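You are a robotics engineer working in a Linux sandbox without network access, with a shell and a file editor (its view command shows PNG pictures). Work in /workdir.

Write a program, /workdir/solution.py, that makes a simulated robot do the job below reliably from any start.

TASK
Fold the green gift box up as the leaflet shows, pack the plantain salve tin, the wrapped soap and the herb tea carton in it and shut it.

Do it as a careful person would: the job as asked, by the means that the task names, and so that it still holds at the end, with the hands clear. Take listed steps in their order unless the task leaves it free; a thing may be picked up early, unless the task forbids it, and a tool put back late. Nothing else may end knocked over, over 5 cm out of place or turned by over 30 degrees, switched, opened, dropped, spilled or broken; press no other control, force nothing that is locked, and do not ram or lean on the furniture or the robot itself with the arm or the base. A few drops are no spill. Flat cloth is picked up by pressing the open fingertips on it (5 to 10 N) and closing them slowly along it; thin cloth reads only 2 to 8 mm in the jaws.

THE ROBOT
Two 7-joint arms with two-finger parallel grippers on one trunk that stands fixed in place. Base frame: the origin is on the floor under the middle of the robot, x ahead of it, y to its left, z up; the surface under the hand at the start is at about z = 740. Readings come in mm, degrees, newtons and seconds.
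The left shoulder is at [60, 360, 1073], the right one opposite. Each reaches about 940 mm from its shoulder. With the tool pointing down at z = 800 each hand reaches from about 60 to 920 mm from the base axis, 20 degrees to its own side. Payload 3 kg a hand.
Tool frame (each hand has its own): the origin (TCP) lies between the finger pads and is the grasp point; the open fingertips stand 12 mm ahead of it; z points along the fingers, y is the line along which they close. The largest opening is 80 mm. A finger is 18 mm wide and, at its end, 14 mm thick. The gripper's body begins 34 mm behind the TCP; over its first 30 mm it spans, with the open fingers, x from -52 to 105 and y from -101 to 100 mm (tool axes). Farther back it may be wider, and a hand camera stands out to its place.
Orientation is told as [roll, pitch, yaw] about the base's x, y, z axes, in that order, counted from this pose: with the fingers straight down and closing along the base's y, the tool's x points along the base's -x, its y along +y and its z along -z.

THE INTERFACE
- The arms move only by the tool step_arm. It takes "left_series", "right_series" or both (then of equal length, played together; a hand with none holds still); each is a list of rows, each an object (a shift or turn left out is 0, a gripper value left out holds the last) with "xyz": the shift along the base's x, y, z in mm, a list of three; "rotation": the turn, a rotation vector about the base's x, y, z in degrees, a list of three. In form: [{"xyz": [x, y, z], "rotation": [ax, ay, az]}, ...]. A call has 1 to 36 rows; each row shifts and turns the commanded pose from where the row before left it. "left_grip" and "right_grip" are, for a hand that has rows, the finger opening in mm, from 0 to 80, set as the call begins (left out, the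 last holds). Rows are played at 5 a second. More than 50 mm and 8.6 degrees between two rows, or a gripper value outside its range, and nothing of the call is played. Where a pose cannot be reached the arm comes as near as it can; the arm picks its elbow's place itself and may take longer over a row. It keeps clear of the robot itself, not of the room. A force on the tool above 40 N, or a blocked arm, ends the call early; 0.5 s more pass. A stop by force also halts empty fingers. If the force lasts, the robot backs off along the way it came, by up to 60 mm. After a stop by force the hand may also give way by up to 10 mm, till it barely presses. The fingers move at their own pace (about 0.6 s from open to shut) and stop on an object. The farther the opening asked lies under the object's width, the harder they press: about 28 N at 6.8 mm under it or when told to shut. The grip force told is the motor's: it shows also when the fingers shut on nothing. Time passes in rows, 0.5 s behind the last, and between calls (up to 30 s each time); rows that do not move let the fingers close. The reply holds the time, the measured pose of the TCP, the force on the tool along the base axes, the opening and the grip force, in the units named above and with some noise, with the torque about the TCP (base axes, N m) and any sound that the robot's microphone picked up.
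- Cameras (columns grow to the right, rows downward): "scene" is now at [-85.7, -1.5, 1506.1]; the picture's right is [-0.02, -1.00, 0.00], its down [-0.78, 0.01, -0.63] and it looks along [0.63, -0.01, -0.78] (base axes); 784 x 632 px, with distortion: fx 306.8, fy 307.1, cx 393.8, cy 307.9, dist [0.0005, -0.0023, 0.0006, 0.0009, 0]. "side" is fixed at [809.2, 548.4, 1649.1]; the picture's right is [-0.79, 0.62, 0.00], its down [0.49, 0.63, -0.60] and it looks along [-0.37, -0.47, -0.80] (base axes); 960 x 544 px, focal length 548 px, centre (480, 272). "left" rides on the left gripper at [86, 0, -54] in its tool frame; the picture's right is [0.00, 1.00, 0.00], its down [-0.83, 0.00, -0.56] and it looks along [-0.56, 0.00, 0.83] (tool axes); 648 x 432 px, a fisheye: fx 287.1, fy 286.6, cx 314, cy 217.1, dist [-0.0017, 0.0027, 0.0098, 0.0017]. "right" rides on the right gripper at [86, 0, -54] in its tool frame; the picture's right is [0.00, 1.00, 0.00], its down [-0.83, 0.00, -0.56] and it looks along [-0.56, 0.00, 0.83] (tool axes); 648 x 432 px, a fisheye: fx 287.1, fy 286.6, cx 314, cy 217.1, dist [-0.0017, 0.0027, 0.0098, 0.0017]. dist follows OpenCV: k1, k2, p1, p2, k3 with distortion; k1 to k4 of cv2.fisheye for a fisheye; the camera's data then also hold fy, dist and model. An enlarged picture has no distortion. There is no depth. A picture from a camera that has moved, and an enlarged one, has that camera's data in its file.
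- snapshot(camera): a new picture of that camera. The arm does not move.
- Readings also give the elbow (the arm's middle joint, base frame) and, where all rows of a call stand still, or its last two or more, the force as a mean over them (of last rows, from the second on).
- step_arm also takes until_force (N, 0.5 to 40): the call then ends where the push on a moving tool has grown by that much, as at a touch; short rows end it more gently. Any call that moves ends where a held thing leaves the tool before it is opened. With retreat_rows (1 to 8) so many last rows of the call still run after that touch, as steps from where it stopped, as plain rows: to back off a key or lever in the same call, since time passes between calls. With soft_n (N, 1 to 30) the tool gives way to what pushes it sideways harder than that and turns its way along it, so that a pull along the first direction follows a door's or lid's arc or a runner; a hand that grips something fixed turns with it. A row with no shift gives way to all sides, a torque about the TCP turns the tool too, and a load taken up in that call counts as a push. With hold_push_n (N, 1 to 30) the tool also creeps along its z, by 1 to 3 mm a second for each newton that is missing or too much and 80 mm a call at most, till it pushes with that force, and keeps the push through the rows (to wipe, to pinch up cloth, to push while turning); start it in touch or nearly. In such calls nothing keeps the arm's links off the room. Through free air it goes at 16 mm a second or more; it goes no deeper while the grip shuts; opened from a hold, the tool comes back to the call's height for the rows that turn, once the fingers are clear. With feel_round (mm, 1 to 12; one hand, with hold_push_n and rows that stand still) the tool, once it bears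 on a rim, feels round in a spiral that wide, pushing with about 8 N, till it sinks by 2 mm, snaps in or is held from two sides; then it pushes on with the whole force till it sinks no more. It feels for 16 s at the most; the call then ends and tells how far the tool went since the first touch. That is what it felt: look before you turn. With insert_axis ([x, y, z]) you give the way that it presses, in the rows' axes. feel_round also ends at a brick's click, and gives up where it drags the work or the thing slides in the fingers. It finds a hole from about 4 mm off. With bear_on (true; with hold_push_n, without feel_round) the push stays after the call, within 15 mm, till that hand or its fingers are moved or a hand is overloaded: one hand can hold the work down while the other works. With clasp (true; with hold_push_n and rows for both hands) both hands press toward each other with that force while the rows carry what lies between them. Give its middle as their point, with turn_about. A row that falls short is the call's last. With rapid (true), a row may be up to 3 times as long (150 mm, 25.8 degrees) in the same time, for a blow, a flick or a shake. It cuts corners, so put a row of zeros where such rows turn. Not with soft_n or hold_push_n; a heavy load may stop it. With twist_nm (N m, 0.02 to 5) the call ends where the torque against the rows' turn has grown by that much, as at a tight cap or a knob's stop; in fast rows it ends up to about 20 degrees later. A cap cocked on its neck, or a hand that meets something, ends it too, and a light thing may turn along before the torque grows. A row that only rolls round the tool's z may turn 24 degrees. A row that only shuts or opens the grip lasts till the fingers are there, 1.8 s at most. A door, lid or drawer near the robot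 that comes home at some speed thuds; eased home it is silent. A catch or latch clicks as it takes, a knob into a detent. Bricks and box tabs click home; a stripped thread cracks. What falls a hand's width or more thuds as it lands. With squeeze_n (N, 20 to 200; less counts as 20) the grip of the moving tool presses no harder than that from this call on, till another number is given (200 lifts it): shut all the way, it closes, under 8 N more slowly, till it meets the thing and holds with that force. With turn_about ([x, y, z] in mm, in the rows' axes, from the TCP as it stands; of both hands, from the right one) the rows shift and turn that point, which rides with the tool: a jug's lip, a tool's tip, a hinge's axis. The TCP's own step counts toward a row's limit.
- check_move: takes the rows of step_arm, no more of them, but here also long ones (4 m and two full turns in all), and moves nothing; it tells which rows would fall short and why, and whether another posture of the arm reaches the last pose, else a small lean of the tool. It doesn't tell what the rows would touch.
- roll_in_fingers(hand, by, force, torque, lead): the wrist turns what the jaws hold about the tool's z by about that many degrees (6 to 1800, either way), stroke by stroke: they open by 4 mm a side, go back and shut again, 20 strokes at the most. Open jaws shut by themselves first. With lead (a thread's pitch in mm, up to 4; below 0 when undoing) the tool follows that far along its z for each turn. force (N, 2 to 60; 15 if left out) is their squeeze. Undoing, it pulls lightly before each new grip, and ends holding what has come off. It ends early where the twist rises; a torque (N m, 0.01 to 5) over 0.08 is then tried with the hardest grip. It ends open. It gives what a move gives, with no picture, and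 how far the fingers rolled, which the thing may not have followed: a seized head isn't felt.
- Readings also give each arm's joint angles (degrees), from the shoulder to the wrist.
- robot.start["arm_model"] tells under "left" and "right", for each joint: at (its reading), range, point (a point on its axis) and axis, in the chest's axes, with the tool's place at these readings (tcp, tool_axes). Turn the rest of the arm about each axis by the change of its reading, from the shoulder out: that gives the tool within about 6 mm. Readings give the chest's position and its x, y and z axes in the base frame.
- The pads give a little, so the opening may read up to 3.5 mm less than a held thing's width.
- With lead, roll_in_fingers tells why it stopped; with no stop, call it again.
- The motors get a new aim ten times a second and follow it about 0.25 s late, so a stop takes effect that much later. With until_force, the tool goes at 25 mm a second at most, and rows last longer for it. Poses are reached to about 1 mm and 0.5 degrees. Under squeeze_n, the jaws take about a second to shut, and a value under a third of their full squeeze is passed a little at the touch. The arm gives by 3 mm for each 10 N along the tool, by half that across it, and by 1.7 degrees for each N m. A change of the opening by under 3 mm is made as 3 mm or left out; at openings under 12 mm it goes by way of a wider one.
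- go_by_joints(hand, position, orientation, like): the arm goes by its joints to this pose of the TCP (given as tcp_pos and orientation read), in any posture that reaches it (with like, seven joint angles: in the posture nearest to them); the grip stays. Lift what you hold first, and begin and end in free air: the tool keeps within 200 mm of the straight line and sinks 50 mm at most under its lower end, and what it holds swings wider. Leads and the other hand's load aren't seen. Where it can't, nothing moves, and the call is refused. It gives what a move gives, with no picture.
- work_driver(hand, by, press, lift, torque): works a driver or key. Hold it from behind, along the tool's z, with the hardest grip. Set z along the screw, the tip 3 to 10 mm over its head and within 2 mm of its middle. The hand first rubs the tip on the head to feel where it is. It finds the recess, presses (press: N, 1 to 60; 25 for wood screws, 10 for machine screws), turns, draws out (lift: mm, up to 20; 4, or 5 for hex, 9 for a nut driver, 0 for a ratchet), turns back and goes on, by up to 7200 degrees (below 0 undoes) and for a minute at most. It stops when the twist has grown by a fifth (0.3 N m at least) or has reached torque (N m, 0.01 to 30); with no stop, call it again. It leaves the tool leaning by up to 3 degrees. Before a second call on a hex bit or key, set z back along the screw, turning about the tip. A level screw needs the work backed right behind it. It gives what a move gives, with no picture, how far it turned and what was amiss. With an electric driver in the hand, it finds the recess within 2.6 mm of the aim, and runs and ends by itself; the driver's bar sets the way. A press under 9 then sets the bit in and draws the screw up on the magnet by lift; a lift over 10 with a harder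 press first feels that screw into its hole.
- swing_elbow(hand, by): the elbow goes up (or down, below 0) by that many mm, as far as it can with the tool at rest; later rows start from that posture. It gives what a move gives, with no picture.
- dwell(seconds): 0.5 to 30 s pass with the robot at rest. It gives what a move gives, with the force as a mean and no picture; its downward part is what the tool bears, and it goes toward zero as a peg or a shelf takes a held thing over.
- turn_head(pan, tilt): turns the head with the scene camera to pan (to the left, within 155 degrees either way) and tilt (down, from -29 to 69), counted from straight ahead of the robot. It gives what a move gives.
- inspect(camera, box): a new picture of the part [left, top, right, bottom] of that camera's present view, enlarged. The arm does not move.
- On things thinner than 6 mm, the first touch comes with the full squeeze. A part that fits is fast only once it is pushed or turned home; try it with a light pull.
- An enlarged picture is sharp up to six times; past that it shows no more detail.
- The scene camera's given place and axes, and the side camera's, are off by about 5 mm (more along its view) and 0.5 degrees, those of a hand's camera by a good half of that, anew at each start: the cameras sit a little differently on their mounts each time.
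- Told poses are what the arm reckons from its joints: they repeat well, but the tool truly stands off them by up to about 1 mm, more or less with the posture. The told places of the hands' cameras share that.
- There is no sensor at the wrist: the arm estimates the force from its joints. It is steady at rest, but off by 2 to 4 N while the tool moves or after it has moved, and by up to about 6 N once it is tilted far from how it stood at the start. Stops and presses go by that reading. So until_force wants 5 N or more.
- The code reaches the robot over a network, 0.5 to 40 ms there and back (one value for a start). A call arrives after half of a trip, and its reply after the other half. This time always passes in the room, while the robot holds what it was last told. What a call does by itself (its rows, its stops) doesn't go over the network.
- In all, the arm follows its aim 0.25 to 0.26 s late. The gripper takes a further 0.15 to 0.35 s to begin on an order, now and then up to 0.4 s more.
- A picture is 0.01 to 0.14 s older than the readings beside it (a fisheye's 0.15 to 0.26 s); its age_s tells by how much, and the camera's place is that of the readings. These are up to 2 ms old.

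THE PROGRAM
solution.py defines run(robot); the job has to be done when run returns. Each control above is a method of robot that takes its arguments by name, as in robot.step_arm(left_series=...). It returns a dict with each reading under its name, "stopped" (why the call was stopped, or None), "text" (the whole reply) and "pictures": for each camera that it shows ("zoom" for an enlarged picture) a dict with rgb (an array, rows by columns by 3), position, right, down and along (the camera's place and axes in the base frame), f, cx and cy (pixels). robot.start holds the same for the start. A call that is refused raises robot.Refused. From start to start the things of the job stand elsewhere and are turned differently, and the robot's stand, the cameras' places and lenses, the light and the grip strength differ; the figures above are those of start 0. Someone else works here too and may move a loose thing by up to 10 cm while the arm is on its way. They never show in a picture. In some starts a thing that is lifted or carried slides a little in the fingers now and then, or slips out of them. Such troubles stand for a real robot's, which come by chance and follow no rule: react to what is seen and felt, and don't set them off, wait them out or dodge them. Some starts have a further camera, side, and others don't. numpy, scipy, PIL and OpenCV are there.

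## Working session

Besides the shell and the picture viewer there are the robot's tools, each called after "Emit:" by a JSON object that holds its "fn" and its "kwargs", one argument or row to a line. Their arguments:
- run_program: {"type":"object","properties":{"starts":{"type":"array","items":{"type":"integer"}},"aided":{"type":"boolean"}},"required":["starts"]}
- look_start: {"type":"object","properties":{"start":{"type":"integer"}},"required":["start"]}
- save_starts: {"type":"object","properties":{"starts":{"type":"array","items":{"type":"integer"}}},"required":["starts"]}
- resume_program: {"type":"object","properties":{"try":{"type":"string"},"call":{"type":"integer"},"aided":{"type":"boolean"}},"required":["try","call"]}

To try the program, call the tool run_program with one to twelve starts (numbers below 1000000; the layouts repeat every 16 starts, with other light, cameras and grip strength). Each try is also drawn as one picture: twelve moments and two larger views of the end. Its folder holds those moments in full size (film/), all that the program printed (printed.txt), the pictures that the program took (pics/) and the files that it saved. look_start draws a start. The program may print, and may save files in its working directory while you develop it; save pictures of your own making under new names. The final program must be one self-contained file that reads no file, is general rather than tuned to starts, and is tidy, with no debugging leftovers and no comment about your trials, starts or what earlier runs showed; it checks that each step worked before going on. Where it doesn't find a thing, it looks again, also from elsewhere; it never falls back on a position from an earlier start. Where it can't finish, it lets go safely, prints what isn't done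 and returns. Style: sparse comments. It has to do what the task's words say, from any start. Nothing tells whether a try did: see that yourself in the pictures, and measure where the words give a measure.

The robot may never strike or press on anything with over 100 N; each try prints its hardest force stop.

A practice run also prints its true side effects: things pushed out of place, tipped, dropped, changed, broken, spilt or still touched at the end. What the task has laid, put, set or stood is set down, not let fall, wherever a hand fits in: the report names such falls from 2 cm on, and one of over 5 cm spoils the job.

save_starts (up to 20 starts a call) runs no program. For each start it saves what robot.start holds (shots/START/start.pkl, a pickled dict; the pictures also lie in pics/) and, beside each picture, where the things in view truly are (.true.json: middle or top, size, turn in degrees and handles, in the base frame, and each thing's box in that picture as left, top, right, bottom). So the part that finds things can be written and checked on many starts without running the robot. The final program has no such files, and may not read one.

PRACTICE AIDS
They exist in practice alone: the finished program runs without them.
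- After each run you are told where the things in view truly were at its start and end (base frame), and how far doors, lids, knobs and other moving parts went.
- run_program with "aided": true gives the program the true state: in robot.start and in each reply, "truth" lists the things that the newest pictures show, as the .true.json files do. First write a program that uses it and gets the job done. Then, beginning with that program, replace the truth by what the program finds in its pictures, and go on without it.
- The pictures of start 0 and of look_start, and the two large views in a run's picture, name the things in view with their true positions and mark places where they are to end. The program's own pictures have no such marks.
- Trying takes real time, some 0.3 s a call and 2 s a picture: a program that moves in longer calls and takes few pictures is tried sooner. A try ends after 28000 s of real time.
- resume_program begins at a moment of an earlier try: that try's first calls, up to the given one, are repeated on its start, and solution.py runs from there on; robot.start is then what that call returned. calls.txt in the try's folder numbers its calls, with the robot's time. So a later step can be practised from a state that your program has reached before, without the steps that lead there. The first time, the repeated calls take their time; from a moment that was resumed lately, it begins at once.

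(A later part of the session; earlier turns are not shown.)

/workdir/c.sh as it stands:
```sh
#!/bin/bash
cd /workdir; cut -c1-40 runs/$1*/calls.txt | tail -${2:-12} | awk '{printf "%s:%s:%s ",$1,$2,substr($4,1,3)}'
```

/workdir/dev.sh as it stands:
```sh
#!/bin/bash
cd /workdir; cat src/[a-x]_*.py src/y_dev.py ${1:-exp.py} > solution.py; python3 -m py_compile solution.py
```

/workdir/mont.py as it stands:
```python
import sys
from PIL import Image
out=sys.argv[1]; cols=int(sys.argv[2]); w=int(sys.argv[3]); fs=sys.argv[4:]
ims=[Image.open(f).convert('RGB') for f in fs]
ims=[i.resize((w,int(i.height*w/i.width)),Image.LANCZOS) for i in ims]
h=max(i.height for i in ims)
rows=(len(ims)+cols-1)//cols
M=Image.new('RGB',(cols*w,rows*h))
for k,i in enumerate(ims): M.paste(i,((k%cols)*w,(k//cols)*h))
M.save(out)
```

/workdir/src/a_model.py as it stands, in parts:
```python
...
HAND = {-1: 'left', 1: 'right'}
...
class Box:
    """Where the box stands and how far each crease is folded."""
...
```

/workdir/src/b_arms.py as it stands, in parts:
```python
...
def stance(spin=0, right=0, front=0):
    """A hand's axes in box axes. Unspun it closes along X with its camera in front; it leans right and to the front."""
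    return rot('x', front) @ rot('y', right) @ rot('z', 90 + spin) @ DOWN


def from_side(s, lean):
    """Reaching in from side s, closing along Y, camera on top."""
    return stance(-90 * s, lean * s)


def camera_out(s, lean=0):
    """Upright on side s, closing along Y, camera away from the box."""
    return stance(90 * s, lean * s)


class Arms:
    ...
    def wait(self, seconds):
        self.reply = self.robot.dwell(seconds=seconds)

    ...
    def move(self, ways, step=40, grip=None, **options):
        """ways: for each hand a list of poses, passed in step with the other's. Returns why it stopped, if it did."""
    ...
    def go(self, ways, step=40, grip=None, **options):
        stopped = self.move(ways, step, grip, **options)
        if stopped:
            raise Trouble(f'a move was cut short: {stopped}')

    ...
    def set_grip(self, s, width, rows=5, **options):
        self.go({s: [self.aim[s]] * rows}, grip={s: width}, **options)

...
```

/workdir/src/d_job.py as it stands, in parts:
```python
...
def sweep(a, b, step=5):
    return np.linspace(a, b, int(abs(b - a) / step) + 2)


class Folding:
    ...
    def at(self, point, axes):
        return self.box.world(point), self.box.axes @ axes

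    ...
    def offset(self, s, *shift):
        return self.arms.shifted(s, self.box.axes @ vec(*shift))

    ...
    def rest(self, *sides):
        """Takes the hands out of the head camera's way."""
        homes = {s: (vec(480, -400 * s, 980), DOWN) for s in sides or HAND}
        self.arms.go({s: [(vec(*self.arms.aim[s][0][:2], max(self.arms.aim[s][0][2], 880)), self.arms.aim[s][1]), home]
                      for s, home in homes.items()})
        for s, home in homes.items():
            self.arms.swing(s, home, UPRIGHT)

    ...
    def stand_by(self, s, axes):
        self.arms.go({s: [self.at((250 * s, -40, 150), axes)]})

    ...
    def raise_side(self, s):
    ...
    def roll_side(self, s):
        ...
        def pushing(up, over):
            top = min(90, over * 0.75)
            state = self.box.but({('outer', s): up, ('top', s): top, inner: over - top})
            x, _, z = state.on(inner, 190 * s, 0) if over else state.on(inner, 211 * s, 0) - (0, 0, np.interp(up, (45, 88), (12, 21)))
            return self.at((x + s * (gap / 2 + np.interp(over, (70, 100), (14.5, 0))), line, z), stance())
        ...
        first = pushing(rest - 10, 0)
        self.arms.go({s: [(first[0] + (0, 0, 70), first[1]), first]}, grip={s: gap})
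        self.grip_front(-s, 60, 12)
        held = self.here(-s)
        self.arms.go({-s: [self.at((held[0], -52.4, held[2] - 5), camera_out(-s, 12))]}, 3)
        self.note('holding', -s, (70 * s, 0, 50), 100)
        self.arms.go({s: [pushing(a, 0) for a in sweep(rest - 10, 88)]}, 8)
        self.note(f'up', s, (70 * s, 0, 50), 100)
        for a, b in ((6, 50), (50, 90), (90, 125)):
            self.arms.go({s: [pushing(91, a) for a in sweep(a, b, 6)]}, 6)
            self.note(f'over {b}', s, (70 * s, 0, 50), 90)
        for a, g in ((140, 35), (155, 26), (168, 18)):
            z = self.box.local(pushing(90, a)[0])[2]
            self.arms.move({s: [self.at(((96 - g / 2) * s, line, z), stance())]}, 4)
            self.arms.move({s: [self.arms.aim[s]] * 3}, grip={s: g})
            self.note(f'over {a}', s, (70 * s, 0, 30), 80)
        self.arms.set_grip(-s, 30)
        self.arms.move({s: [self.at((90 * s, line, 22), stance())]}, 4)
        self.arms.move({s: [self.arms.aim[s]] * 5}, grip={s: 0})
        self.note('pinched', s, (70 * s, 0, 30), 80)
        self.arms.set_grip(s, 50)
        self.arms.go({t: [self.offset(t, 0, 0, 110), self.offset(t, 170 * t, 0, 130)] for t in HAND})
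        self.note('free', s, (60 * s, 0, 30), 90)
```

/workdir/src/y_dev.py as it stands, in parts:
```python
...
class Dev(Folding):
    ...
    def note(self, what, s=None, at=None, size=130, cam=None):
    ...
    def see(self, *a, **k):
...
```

```bash
cd /workdir && cat > exp.py <<'E'
def run(robot):
    j=Dev(robot,Box(556.3,-10.4,-93.6)); A=j.arms; j.cam='scene'
    s=1
    def n(w): j.note(w, s, (70 * s, 0, 30), 60, 'scene')
    A.go({t: [j.offset(t, 0, 0, 110), j.offset(t, 170 * t, 0, 130)] for t in HAND}); n('free')
    A.go({-1:[j.at((-30,0,100),from_side(-1,20))]}); j.note('close',-1,(86,0,15),50,'left')
    j.stand_by(-1,stance())
    A.go({s:[j.at((89,-5,110),stance()),j.at((89,-5,66),stance())]},grip={s:0})
    for z in (61,59,57,55):
        A.go({s:[j.at((89,-5,z),stance())]*3},2); n(f'z{z}')
    print(A.reply['text'])
    A.wait(6); n('held')
    A.go({s:[j.at((89,-5,100),stance())]},10); n('off')
    j.rest(); j.see()
    j.stand_by(1,camera_out(1))
    j.raise_side(-1); j.rest(); j.see()
    j.stand_by(1,camera_out(1))
    j.roll_side(-1)
    j.see()
E
python3 - <<'E'
s=open('src/d_job.py').read()
i=s.index("        for a, g in ((140, 35)"); k=s.index("        self.arms.set_grip(s, 50)")
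s=s[:i]+'''        for width, z in ((38, 34), (32, 24), (26, 17), (21, 17)):
            self.arms.move({s: [self.at(((96.5 - width / 2) * s, line, z), stance())]}, 4)
            self.arms.move({s: [self.arms.aim[s]] * 3}, grip={s: width})
            self.note(f'width {width}', s, (70 * s, 0, 30), 80)
        self.arms.set_grip(-s, 30)
        self.arms.move({s: [self.at((89.5 * s, line, 17), stance())]}, 4)
        self.arms.move({s: [self.arms.aim[s]] * 8}, grip={s: 0})
        self.note('pinched', s, (70 * s, 0, 30), 80)
'''+s[k:]
s=s.replace('''        for a, b in ((6, 50), (50, 90), (90, 125)):
            self.arms.go({s: [pushing(91, a) for a in sweep(a, b, 6)]}, 6)
            self.note(f'over {b}', s, (70 * s, 0, 50), 90)''','''        self.arms.go({s: [pushing(91, a) for a in sweep(6, 125, 6)]}, 6)
        self.note('over', s, (70 * s, 0, 50), 90)''')
s=s.replace("(45, 88), (12, 21)","(45, 88), (11, 14)")
open('src/d_job.py','w').write(s)
E
./dev.sh; python3 dry.py; ./c.sh 033 2
```

```text
time 121.59999999999998
208:368.5:sna 209:368.6:ins 
```

Emit:
{"fn": "resume_program", "kwargs": {
  "try": "033_start15",
  "call": 209,
  "aided": true
}}

```text
start 15: the program ran to its end; ended at 485 s after 79 calls; force stops 0; side effects: none; picture: runs/034_start15/film.png
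truly, at the start (base frame, mm): green gift box middle [611.0, -10.0, 741.0], turned -89.0 degrees; plantain salve tin middle [721.0, 208.0, 749.0], turned -94.0 degrees; green gift box inside top [615.0, -10.0, 743.0], turned -89.0 degrees; wrapped soap middle [591.0, 286.0, 749.0], turned 25.0 degrees; herb tea carton middle [736.0, -393.0, 749.0], turned -177.0 degrees; green gift box right front ear middle [534.0, -125.0, 741.0], turned to -0.0 degrees (shut 90.0, open 0.0); green gift box right wall top middle [614.0, -164.0, 741.0], turned to 0.0 degrees (shut 90.0, open 0.0); green gift box right outer wall middle [613.0, -132.0, 741.0], turned to -0.0 degrees (shut 90.0, open 0.0); green gift box right inner wall middle [615.0, -195.0, 741.0], turned to 0.0 degrees (shut 90.0, open 0.0); green gift box front wall middle [530.0, -12.0, 741.0], turned to -0.0 degrees (shut 90.0, open 0.0); green gift box left inner wall middle [607.0, 175.0, 741.0], turned to 0.0 degrees (shut 90.0, open 0.0); green gift box left front ear middle [529.0, 101.0, 741.0], turned to -0.0 degrees (shut 90.0, open 0.0); green gift box right back ear middle [693.0, -122.0, 741.0], turned to 0.0 degrees (shut 90.0, open 0.0); green gift box left wall top middle [608.0, 143.0, 741.0], turned to 0.0 degrees (shut 90.0, open 0.0); green gift box left outer wall middle [608.0, 112.0, 741.0], turned to -0.0 degrees (shut 90.0, open 0.0); green gift box back wall middle [692.0, -9.0, 741.0], turned to -0.0 degrees (shut 90.0, open 0.0)
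truly, at the end (base frame, mm): green gift box middle [564.0, -12.0, 741.0], turned -93.0 degrees; plantain salve tin middle [721.0, 208.0, 749.0], turned -94.0 degrees; green gift box inside top [568.0, -12.0, 743.0], turned -93.0 degrees; wrapped soap middle [591.0, 286.0, 749.0], turned 25.0 degrees; herb tea carton middle [736.0, -393.0, 749.0], turned -177.0 degrees; green gift box right wall top middle [557.0, -148.0, 783.0], turned to 47.3 degrees (shut 90.0, open 0.0); green gift box left wall top middle [570.0, 116.0, 790.0], turned to 47.0 degrees (shut 90.0, open 0.0); green gift box right inner wall middle [558.0, -124.0, 801.0], turned to 59.3 degrees (shut 90.0, open 0.0); green gift box left inner wall middle [568.0, 90.0, 803.0], turned to 60.1 degrees (shut 90.0, open 0.0); green gift box right lid wing middle [625.0, -118.0, 849.0], turned to 1.3 degrees (shut 90.0, open 0.0); green gift box left lid wing middle [636.0, 87.0, 849.0], turned to 0.1 degrees (shut 90.0, open 0.0); green gift box right outer wall middle [558.0, -127.0, 760.0], turned to 41.3 degrees (shut 90.0, open 0.0); green gift box left outer wall middle [569.0, 99.0, 764.0], turned to 51.6 degrees (shut 90.0, open 0.0); green gift box right front ear middle [527.0, -104.0, 770.0], turned to 80.6 degrees (shut 90.0, open 0.0); green gift box left front ear middle [536.0, 82.0, 770.0], turned to 83.1 degrees (shut 90.0, open 0.0); green gift box right back ear middle [593.0, -107.0, 771.0], turned to 80.0 degrees (shut 90.0, open 0.0)
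truly, parts that move: green gift box right front ear turns from 90 (shut) to 0 (open) degrees: -0 at the start, -0 to 89.5 on the way, 80.6 at the end; green gift box right wall top turns from 90 (shut) to 0 (open) degrees: 0 at the start, 0 to 90.5 on the way, 47.3 at the end; green gift box right outer wall turns from 90 (shut) to 0 (open) degrees: -0 at the start, -0 to 90 on the way, 41.3 at the end; green gift box right inner wall turns from 90 (shut) to 0 (open) degrees: 0 at the start, 0 to 109.9 on the way, 59.3 at the end; green gift box front wall turns from 90 (shut) to 0 (open) degrees: -0 at the start, -0 to 90.7 on the way, 86.4 at the end; green gift box left inner wall turns from 90 (shut) to 0 (open) degrees: 0 at the start, 0 to 110.1 on the way, 60.1 at the end; green gift box left front ear turns from 90 (shut) to 0 (open) degrees: -0 at the start, -0 to 89.9 on the way, 83.1 at the end; green gift box right back ear turns from 90 (shut) to 0 (open) degrees: 0 at the start, 0 to 89.5 on the way, 80 at the end
1] F[ 1.5  1.1 -2.2] g0.0 innerL=4 front=81 feR=90 topL=6 innerR=107 topR=70 outerR=90 outerL=25 feL=81 beR=89 beL=78 box[ 0.8 -1.3  4. ] yaw-0.4 tilt3
[430] up: l p[-90.  -35.9  98.9] e[0.2 0.1 0.2] F[ 1.3  0.4 -0.6] g0.0 innerL=5 front=90 feR=89 topL=6 innerR=81 feL=90 topR=52 outerR=85 outerL=90 beR=88 beL=90 box[-0.3 -0.3  1. ] yaw-0.4 tilt0
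  see Box(563.6,-13.7,-90.2) front~87 back~83 feL=83 outerL=49 feR=83 beR=80 outerR=52 topR=51 innerR=64 res 0.6
[454] grip front: r p[ 61.4 -53.3  34.2] e[1.4 1.1 0.7] F[-1.2 -0.4 -0.8] g3.0 q[ 14  28  16 133  12  14 -74]
[455] holding: r p[ 60.6 -51.8  33.8] e[0.6 0.6 5.3] F[ 0.7 -5.5 11.9] g3.0 feR=86 front=90 innerR=64 innerL=1 outerR=44 topR=52 beR=80 topL=1 outerL=48 back=82 wingR=1 box[0.3 0.4 1. ] yaw0.2 tilt0
[460] up: l p[-138.4   -9.4  104.3] e[-0.1 -0.4 -0.9] F[-0.4 -0.6 -0.6] g50.0 feR=86 innerL=3 front=91 topL=4 innerR=64 outerR=44 topR=52 beR=80 outerL=85 feL=89 box[0.3 0.4 1. ] yaw0.2 tilt0
[465] over: l p[-81.3  -8.9  41.1] e[1.5 0.1 0.9] F[ 1.6 -0.2  2.8] g50.3 topL=69 innerL=57 outerL=90 feL=90 feR=86 beL=90 front=90 innerR=64 outerR=44 topR=52 beR=80 box[0.3 0.4 1. ] yaw0.2 tilt0
[468] width 38: l p[-76.3  -9.1  33.6] e[ 1.2 -0.1 -0.4] F[ 1.6 -0.9  1.9] g38.9 innerL=64 topL=71 outerL=90 feL=90 feR=86 beL=89 front=90 innerR=64 outerR=44 topR=52 beR=80 box[0.3 0.4 1. ] yaw0.2 tilt0
[470] width 32: l p[-79.7  -9.2  23.7] e[ 0.8 -0.2 -0.3] F[1.2 0.3 0.8] g31.8 innerL=68 outerL=88 feL=89 topL=82 feR=86 beL=89 front=90 innerR=64 outerR=44 topR=52 beR=80 box[0.3 0.4 1. ] yaw0.2 tilt0
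[472] width 26: l p[-82.8  -9.4  17.3] e[ 0.7 -0.4  0.3] F[1.5 1.1 1.8] g25.9 innerL=78 outerL=89 feL=89 topL=82 feR=86 beL=89 front=90 innerR=64 outerR=44 topR=52 beR=80 box[0.3 0.4 1. ] yaw0.2 tilt0
[474] width 21: l p[-85.3  -8.9  16.9] e[ 0.7  0.1 -0.1] F[2.1 0.3 1.4] g21.5 innerL=84 outerL=89 feL=89 topL=82 feR=86 beL=89 front=90 innerR=64 outerR=44 topR=52 beR=80 box[0.3 0.4 2. ] yaw0.2 tilt0
[481] pinched: l p[-89.   -9.1  16.6] e[ 0.5 -0.1 -0.4] F[0.  0.  0.6] g9.2 outerL=90 innerL=110 feL=90 topL=70 feR=81 beL=90 front=86 innerR=64 outerR=41 topR=52 beR=80 box[0.3 0.4 2. ] yaw0.2 tilt0
[485] free: l p[-259.1   -9.1  146.4] e[ 0.4 -0.1 -0.6] F[0.3 0.  0.4] g50.3 topR=47 topL=47 innerR=59 innerL=60 wingR=1 outerR=41 outerL=52 feR=81 feL=83 beL=80 box[-1.7  0.4  1. ] yaw-2.8 tilt0
  see Box(563.6,-12.0,-92.8) front~86 back~83 feL=83 beL=80 outerL=52 topL=47 innerL=60 feR=81 beR=80 outerR=41 topR=47 innerR=59 res 0.6
```

```bash
cd /workdir && grep -v "^left\|^right\|^chest\|^head\|^time" runs/034*/printed.txt | head -13 | sed 's/ fe[LR]=[0-9]*//g; s/ be[LR]=[0-9]*//g' | cut -c1-190; ./c.sh 034 82 | cut -c1-400;  python3 mont.py v/a.png 3 620 $(ls runs/034*/pics/*zoom.png | sed -n '1,2p') $(ls runs/034*/pics/*zoom.png | tail -3 | head -1)
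```

```text
[371] free: r p[259.5  -9.1 151.2] e[0.8 0.  0.5] F[-1.2 -0.7 -0.8] g50.3 wingR=1 topR=70 outerR=90 innerR=109 box[-0.4 -0.3  1. ] yaw0.6 tilt0
[377] close: l p[-30.8  -0.7  98.9] e[-0.8 -0.7 -1.1] F[0.9 1.9 0.4] g30.0 front=87 back=84 topR=70 innerR=109 box[-0.4  0.7 13. ] yaw0.6 tilt12
[384] z61: r p[89.1 -4.6 62.2] e[0.1 0.4 1.2] F[-1.  -0.8  0.6] g0.0 topR=70 innerR=109 outerR=90 wingR=1 front=87 back=84 box[-1.4 -0.4  1. ] yaw-0.4 tilt0
[385] z59: r p[89.1 -4.6 61.9] e[0.1 0.4 2.9] F[-0.1 -2.3  4.9] g0.0 topR=70 innerR=109 outerR=90 wingR=1 front=87 back=84 box[-1.4 -0.4  1. ] yaw-0.4 tilt0
[386] z57: r p[89.  -4.6 61.8] e[-0.   0.4  4.8] F[ 0.8 -3.6  9.1] g0.0 topR=70 innerR=109 outerR=90 wingR=1 front=87 back=84 box[-1.4 -0.4  1. ] yaw-0.4 tilt0
[388] z55: r p[89.  -4.6 61.7] e[0.  0.4 6.7] F[-0.1 -4.9 13.3] g0.0 topR=70 innerR=108 outerR=90 wingR=1 front=87 back=84 box[-1.4 -0.4  1. ] yaw-0.4 tilt0
[394] held: r p[89.  -4.5 61.7] e[0.  0.5 6.7] F[-0.1 -4.7 13.2] g0.0 topR=70 innerR=108 outerR=90 wingR=1 front=87 back=84 box[-1.4 -0.4  1. ] yaw-0.4 tilt0
[396] off: r p[ 89.5  -4.9 100.4] e[0.5 0.1 0.4] F[ 0.4 -0.1 -2. ] g0.0 topR=70 wingR=1 innerR=108 outerR=90 front=87 back=84 box[-1.4 -0.4  1. ] yaw-0.4 tilt0
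  see Box(556.3,-9.3,-93.6) front~87 back~84 lid~-2 outerR=90 topR=70 innerR=108 res 0.6
[413] grip front: r p[ 44.5 -52.9  33.4] e[-0.5  1.  -0.1] F[-0.4 -0.1  0.8] g3.0 q[ 27  29   7 128  -9  24 -45]
[419] down: l p[-183.4  -36.4   39.2] e[ 0.6 -0.4  0.1] F[ 1.5  1.1 -2.2] g0.0 innerL=4 front=81 topL=6 innerR=107 topR=70 outerR=90 outerL=25 box[ 0.8 -1.3  4. ] yaw-0.4 tilt3
[430] up: l p[-90.  -35.9  98.9] e[0.2 0.1 0.2] F[ 1.3  0.4 -0.6] g0.0 innerL=5 front=90 topL=6 innerR=81 topR=52 outerR=85 outerL=90 box[-0.3 -0.3  1. ] yaw-0.4 tilt0
  see Box(563.6,-13.7,-90.2) front~87 back~83 outerL=49 outerR=52 topR=51 innerR=64 res 0.6
207:368.5:ste 208:368.5:sna 209:368.6:ins 210:370.7:ste 211:370.7:sna 212:370.7:ins 213:377.0:ste 214:377.0:sna 215:377.1:ins 216:380.6:ste 217:382.5:ste 218:384.0:ste 219:384.0:ins 220:385.2:ste 221:385.2:ins 222:386.3:ste 223:386.3:ins 224:387.5:ste 225:387.5:ins 226:394.0:dwe 227:394.0:ins 228:395.5:ste 229:395.5:ins 230:398.1:ste 231:399.1:go_ 232:399.9:go_ 233:399.9:ins 234:399.9:sna 235:399.
```

View /workdir/v/a.png

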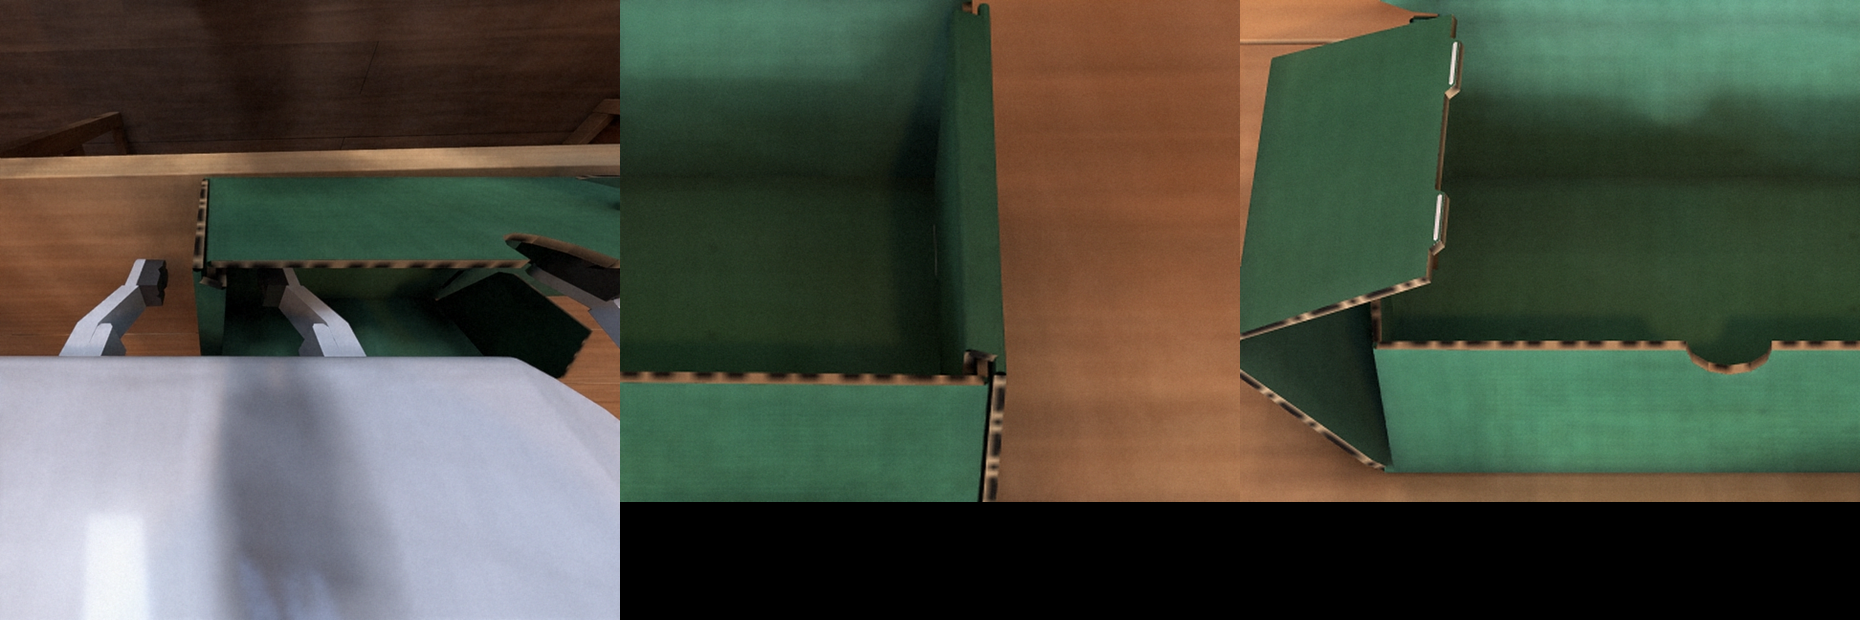

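```bash
cd /workdir && ls && cat src/a_model.py src/b_arms.py
```

```text
__pycache__
c.sh
chk.py
dev.sh
dry.py
exp.py
geo.py
keep
kin.py
lib.py
mk.sh
mont.py
ortho.py
pics
runs
shots
solution.py
src
start0
summ.py
t1.py
t2.py
v
z.sh
# notes
Box frame: X long side (right +), Y toward lid, origin base centre, truth yaw -90 = lid away from robot. card ~3 thick, hinge z~741.4
hinges: front/back Y=+-52.4 (57 high); ears X=+-90 (46 long); outer X=+-93.2; top 150.2; inner 157.1 (56 long + tabs)
lid hinge Y=109.5; wings X=+-82; tuck hinge Y=211 (50 long). inside 142x78 at Y+4
tin d53x18, soap 70x44x18 (purple), carton 76x42x19 (yellow). leaflet 420 wide behind the blank
leaflet order: front+back walls, ears, outer walls, roll inner walls (tabs click), wings+tuck, lid
gripper = Franka hand; camera cube at tool x +75..105; black box at x -30..-52, z -45..-88
dev: lib.py + exp.py -> ./mk.sh lib.py exp.py -> solution.py ; mont.py out cols w files
"""Folds a roll-end gift box from its flat blank, packs three things in it and shuts it.

Box axes: X along the front wall, Y toward the lid, Z up, origin on the table under the middle of the floor.
Lengths are in mm, angles in degrees.
"""
import cv2
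import numpy as np
from scipy.optimize import least_squares
from scipy.spatial.transform import Rotation

TABLE_Z = 740.0
CARD = 3.0
AXES = {'x': (1, 0, 0), 'y': (0, 1, 0), 'z': (0, 0, 1)}
HAND = {-1: 'left', 1: 'right'}


def vec(*v):
    return np.array(v, float).ravel()


def unit(v):
    return v / np.linalg.norm(v, axis=-1, keepdims=True)


def sin(a):
    return np.sin(np.radians(a))


def cos(a):
    return np.cos(np.radians(a))


def wrap(a, period=360):
    return (a + period / 2) % period - period / 2


def rot(axis, a):
    x, y, z = AXES[axis] if isinstance(axis, str) else axis
    k = np.array([[0, -z, y], [z, 0, -x], [-y, x, 0]], float)
    return np.eye(3) + sin(a) * k + (1 - cos(a)) * k @ k


def mirrored(half):
    return half + [(-x, y) for x, y in half[::-1]]


def make_panels():
    """name: (parent, point on the crease, axis of the fold, outline in the flat blank)"""
    notch = [(10.5 * cos(a), -108.6 + 10.5 * sin(a)) for a in (75, 45, 20, 0)]
    corner = [(55.5 + 22 * cos(a), 239 + 22 * sin(a)) for a in (0, 22.5, 45, 67.5, 90)]
    ear = [(90, 55.5), (133.5, 55.5), (138, 59.6), (138, 90.9), (113.2, 105.5), (90, 107)]
    inner = [(157.1, 49.4), (211, 46.4), (211, 37), (214, 35), (214, 19), (211, 17)]
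    wing = [(82, 112), (92, 114), (102, 119), (112, 128), (122, 141), (130, 154.5), (130, 187), (82, 204)]
    panels = {
        'floor': (None, (0, 0), (0, 0), mirrored([(90, -52.4), (93.2, -52.4), (93.2, 52.4), (90, 52.4)])),
        'front': ('floor', (0, -52.4), (-1, 0), mirrored(notch + [(90, -108.6), (90, -52.4)])),
        'back': ('floor', (0, 52.4), (1, 0), mirrored([(90, 52.4), (90, 109.5), (82, 109.5)])),
        'lid': ('back', (0, 109.5), (1, 0), mirrored([(82, 109.5), (82, 211)])),
        'tuck': ('lid', (0, 211), (1, 0), mirrored([(77.5, 211)] + corner)),
    }
    for s in HAND:
        def side(points, t=1):
            return [(s * x, t * y) for x, y in points]
        panels['front ear', s] = ('front', (90 * s, 0), (0, -s), side(ear, -1))
        panels['back ear', s] = ('back', (90 * s, 0), (0, -s), side(ear))
        panels['wing', s] = ('lid', (82 * s, 0), (0, -s), side(wing))
        panels['outer', s] = ('floor', (93.2 * s, 0), (0, -s),
                              side([(93.2, -53.5), (150.2, -53.5), (150.2, 53.5), (93.2, 53.5)]))
        panels['top', s] = (('outer', s), (150.2 * s, 0), (0, -s),
                            side([(150.2, -49.7), (157.1, -49.4), (157.1, 49.4), (150.2, 49.7)]))
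        panels['inner', s] = (('top', s), (157.1 * s, 0), (0, -s), side(inner) + side(inner[::-1], -1))
    return panels


PANELS = make_panels()


class Box:
    """Where the box stands and how far each crease is folded."""

    def __init__(self, x, y, yaw, folds=None):
        self.x, self.y, self.yaw = x, y, yaw
        self.folds = dict(folds or dict.fromkeys(PANELS, 0.0))

    def but(self, folds):
        return Box(self.x, self.y, self.yaw, {**self.folds, **folds})

    @property
    def axes(self):
        return rot('z', self.yaw)

    def world(self, p):
        return np.asarray(p, float) @ self.axes.T + (self.x, self.y, TABLE_Z)

    def local(self, p):
        return (np.asarray(p, float) - (self.x, self.y, TABLE_Z)) @ self.axes

    def frames(self):
        """For each panel, the turn and shift from the flat blank to box axes."""
        out = {None: (np.eye(3), np.zeros(3))}
        for name, (parent, point, axis, _) in PANELS.items():
            turn, shift = out[parent]
            fold, hinge = rot((*axis, 0), self.folds[name]), vec(*point, CARD / 2)
            out[name] = turn @ fold, shift + turn @ (hinge - fold @ hinge)
        return out

    def on(self, name, x, y, z=0.0):
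        """A point of the flat blank, carried along by its panel, in box axes; z = 0 is the outer face."""
        turn, shift = self.frames()[name]
        return turn @ vec(x, y, z) + shift


TIP = 12.0
DOWN = np.diag([-1.0, 1.0, -1.0])


class Trouble(Exception):
    """A step did not work out."""


def stance(spin=0, right=0, front=0):
    """A hand's axes in box axes. Unspun it closes along X with its camera in front; it leans right and to the front."""
    return rot('x', front) @ rot('y', right) @ rot('z', 90 + spin) @ DOWN


def from_side(s, lean):
    """Reaching in from side s, closing along Y, camera on top."""
    return stance(-90 * s, lean * s)


def camera_out(s, lean=0):
    """Upright on side s, closing along Y, camera away from the box."""
    return stance(90 * s, lean * s)


class Arms:
    """Moves the fingertips through poses, each a point and a matrix of tool axes in the base frame."""

    def __init__(self, robot):
        self.robot, self.reply = robot, robot.start
        self.aim = {s: self.pose(s) for s in HAND}

    def pose(self, s):
        axes = Rotation.from_euler('xyz', self.reply[HAND[s] + '_orientation'], degrees=True).as_matrix() @ DOWN
        return vec(self.reply[HAND[s] + '_tcp_pos']) + TIP * axes[:, 2], axes

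    def force(self, s):
        return vec(self.reply[HAND[s] + '_ft_force'])

    def opening(self, s):
        return self.reply[HAND[s] + '_grip_width']

    def wait(self, seconds):
        self.reply = self.robot.dwell(seconds=seconds)

    @staticmethod
    def split(s, axes):
        """Lean (a rotation vector) and spin, the spin within the range of that hand's wrist."""
        lean = Rotation.align_vectors([axes[:, 2]], [(0, 0, -1)])[0]
        flat = lean.as_matrix().T @ axes @ DOWN
        return vec(*lean.as_rotvec(degrees=True), wrap(np.degrees(np.arctan2(flat[1, 0], flat[0, 0])) - 50 * s) + 50 * s)

    def between(self, s, a, b, n):
        u, v = self.split(s, a[1]), self.split(s, b[1])
        for t in np.arange(1, n + 1) / n:
            w = u + t * (v - u)
            yield a[0] + t * (b[0] - a[0]), Rotation.from_rotvec(w[:3], degrees=True).as_matrix() @ rot('z', w[3]) @ DOWN

    def move(self, ways, step=40, grip=None, **options):
        """ways: for each hand a list of poses, passed in step with the other's. Returns why it stopped, if it did."""
        tracks = {s: [self.aim[s]] for s in ways}
        for i in range(max(map(len, ways.values()))):
            legs = {s: (tracks[s][-1], way[min(i, len(way) - 1)]) for s, way in ways.items()}
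            n = max(max(np.linalg.norm(b[0] - a[0]) / step, np.linalg.norm(self.split(s, b[1]) - self.split(s, a[1])) / 6.5)
                    for s, (a, b) in legs.items())
            for s, (a, b) in legs.items():
                tracks[s] += self.between(s, a, b, max(1, int(np.ceil(n - 1e-6))))
        self.heard = ''
        for i in range(0, len(next(iter(tracks.values()))) - 1, 36):
            call = {HAND[s] + '_grip': float(width) for s, width in (grip or {}).items()}
            for s, track in tracks.items():
                part = track[i:i + 37]
                call[HAND[s] + '_series'] = [
                    {'xyz': (q - p - TIP * (b - a)[:, 2]).tolist(),
                     'rotation': Rotation.from_matrix(b @ a.T).as_rotvec(degrees=True).tolist()}
                    for (p, a), (q, b) in zip(part, part[1:])]
            self.reply = self.robot.step_arm(**call, **options)
            self.heard += self.reply['text']
            short = [s for s in ways if HAND[s] + ' hand out of reach' in self.reply['text']]
            for s, track in tracks.items():
                self.aim[s] = self.pose(s) if self.reply['stopped'] or s in short else track[i:i + 37][-1]
            if self.reply['stopped'] or short:
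                return self.reply['stopped'] or 'out of reach'
        return None

    def go(self, ways, step=40, grip=None, **options):
        stopped = self.move(ways, step, grip, **options)
        if stopped:
            raise Trouble(f'a move was cut short: {stopped}')

    def swing(self, s, pose, like):
        """Goes by the joints, into the posture nearest to like (given for the right arm)."""
        point, axes = pose
        self.reply = self.robot.go_by_joints(
            hand=HAND[s], position=(point - TIP * axes[:, 2]).tolist(), like=(vec(like) * (s, 1, s, 1, s, 1, s)).tolist(),
            orientation=Rotation.from_matrix(axes @ DOWN).as_euler('xyz', degrees=True).tolist())
        self.aim[s] = self.pose(s) if self.reply['stopped'] else pose

    def set_grip(self, s, width, rows=5, **options):
        self.go({s: [self.aim[s]] * rows}, grip={s: width}, **options)

    def shifted(self, s, *shift):
        return self.aim[s][0] + vec(*shift), self.aim[s][1]

    def bear(self, s, force):
        """Leaves the hand pressing along its fingers until it is moved again."""
        self.go({s: [self.aim[s]] * 7}, hold_push_n=force, bear_on=True)

    def lift_off(self, s, height):
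        self.go({s: [self.shifted(s, 0, 0, dz) for dz in (5, 10, 15, height, height)]})
        point, axes = self.aim[s]
        self.aim[s] = point + axes[:, 2] * ((self.pose(s)[0] - point) @ axes[:, 2]), axes
```

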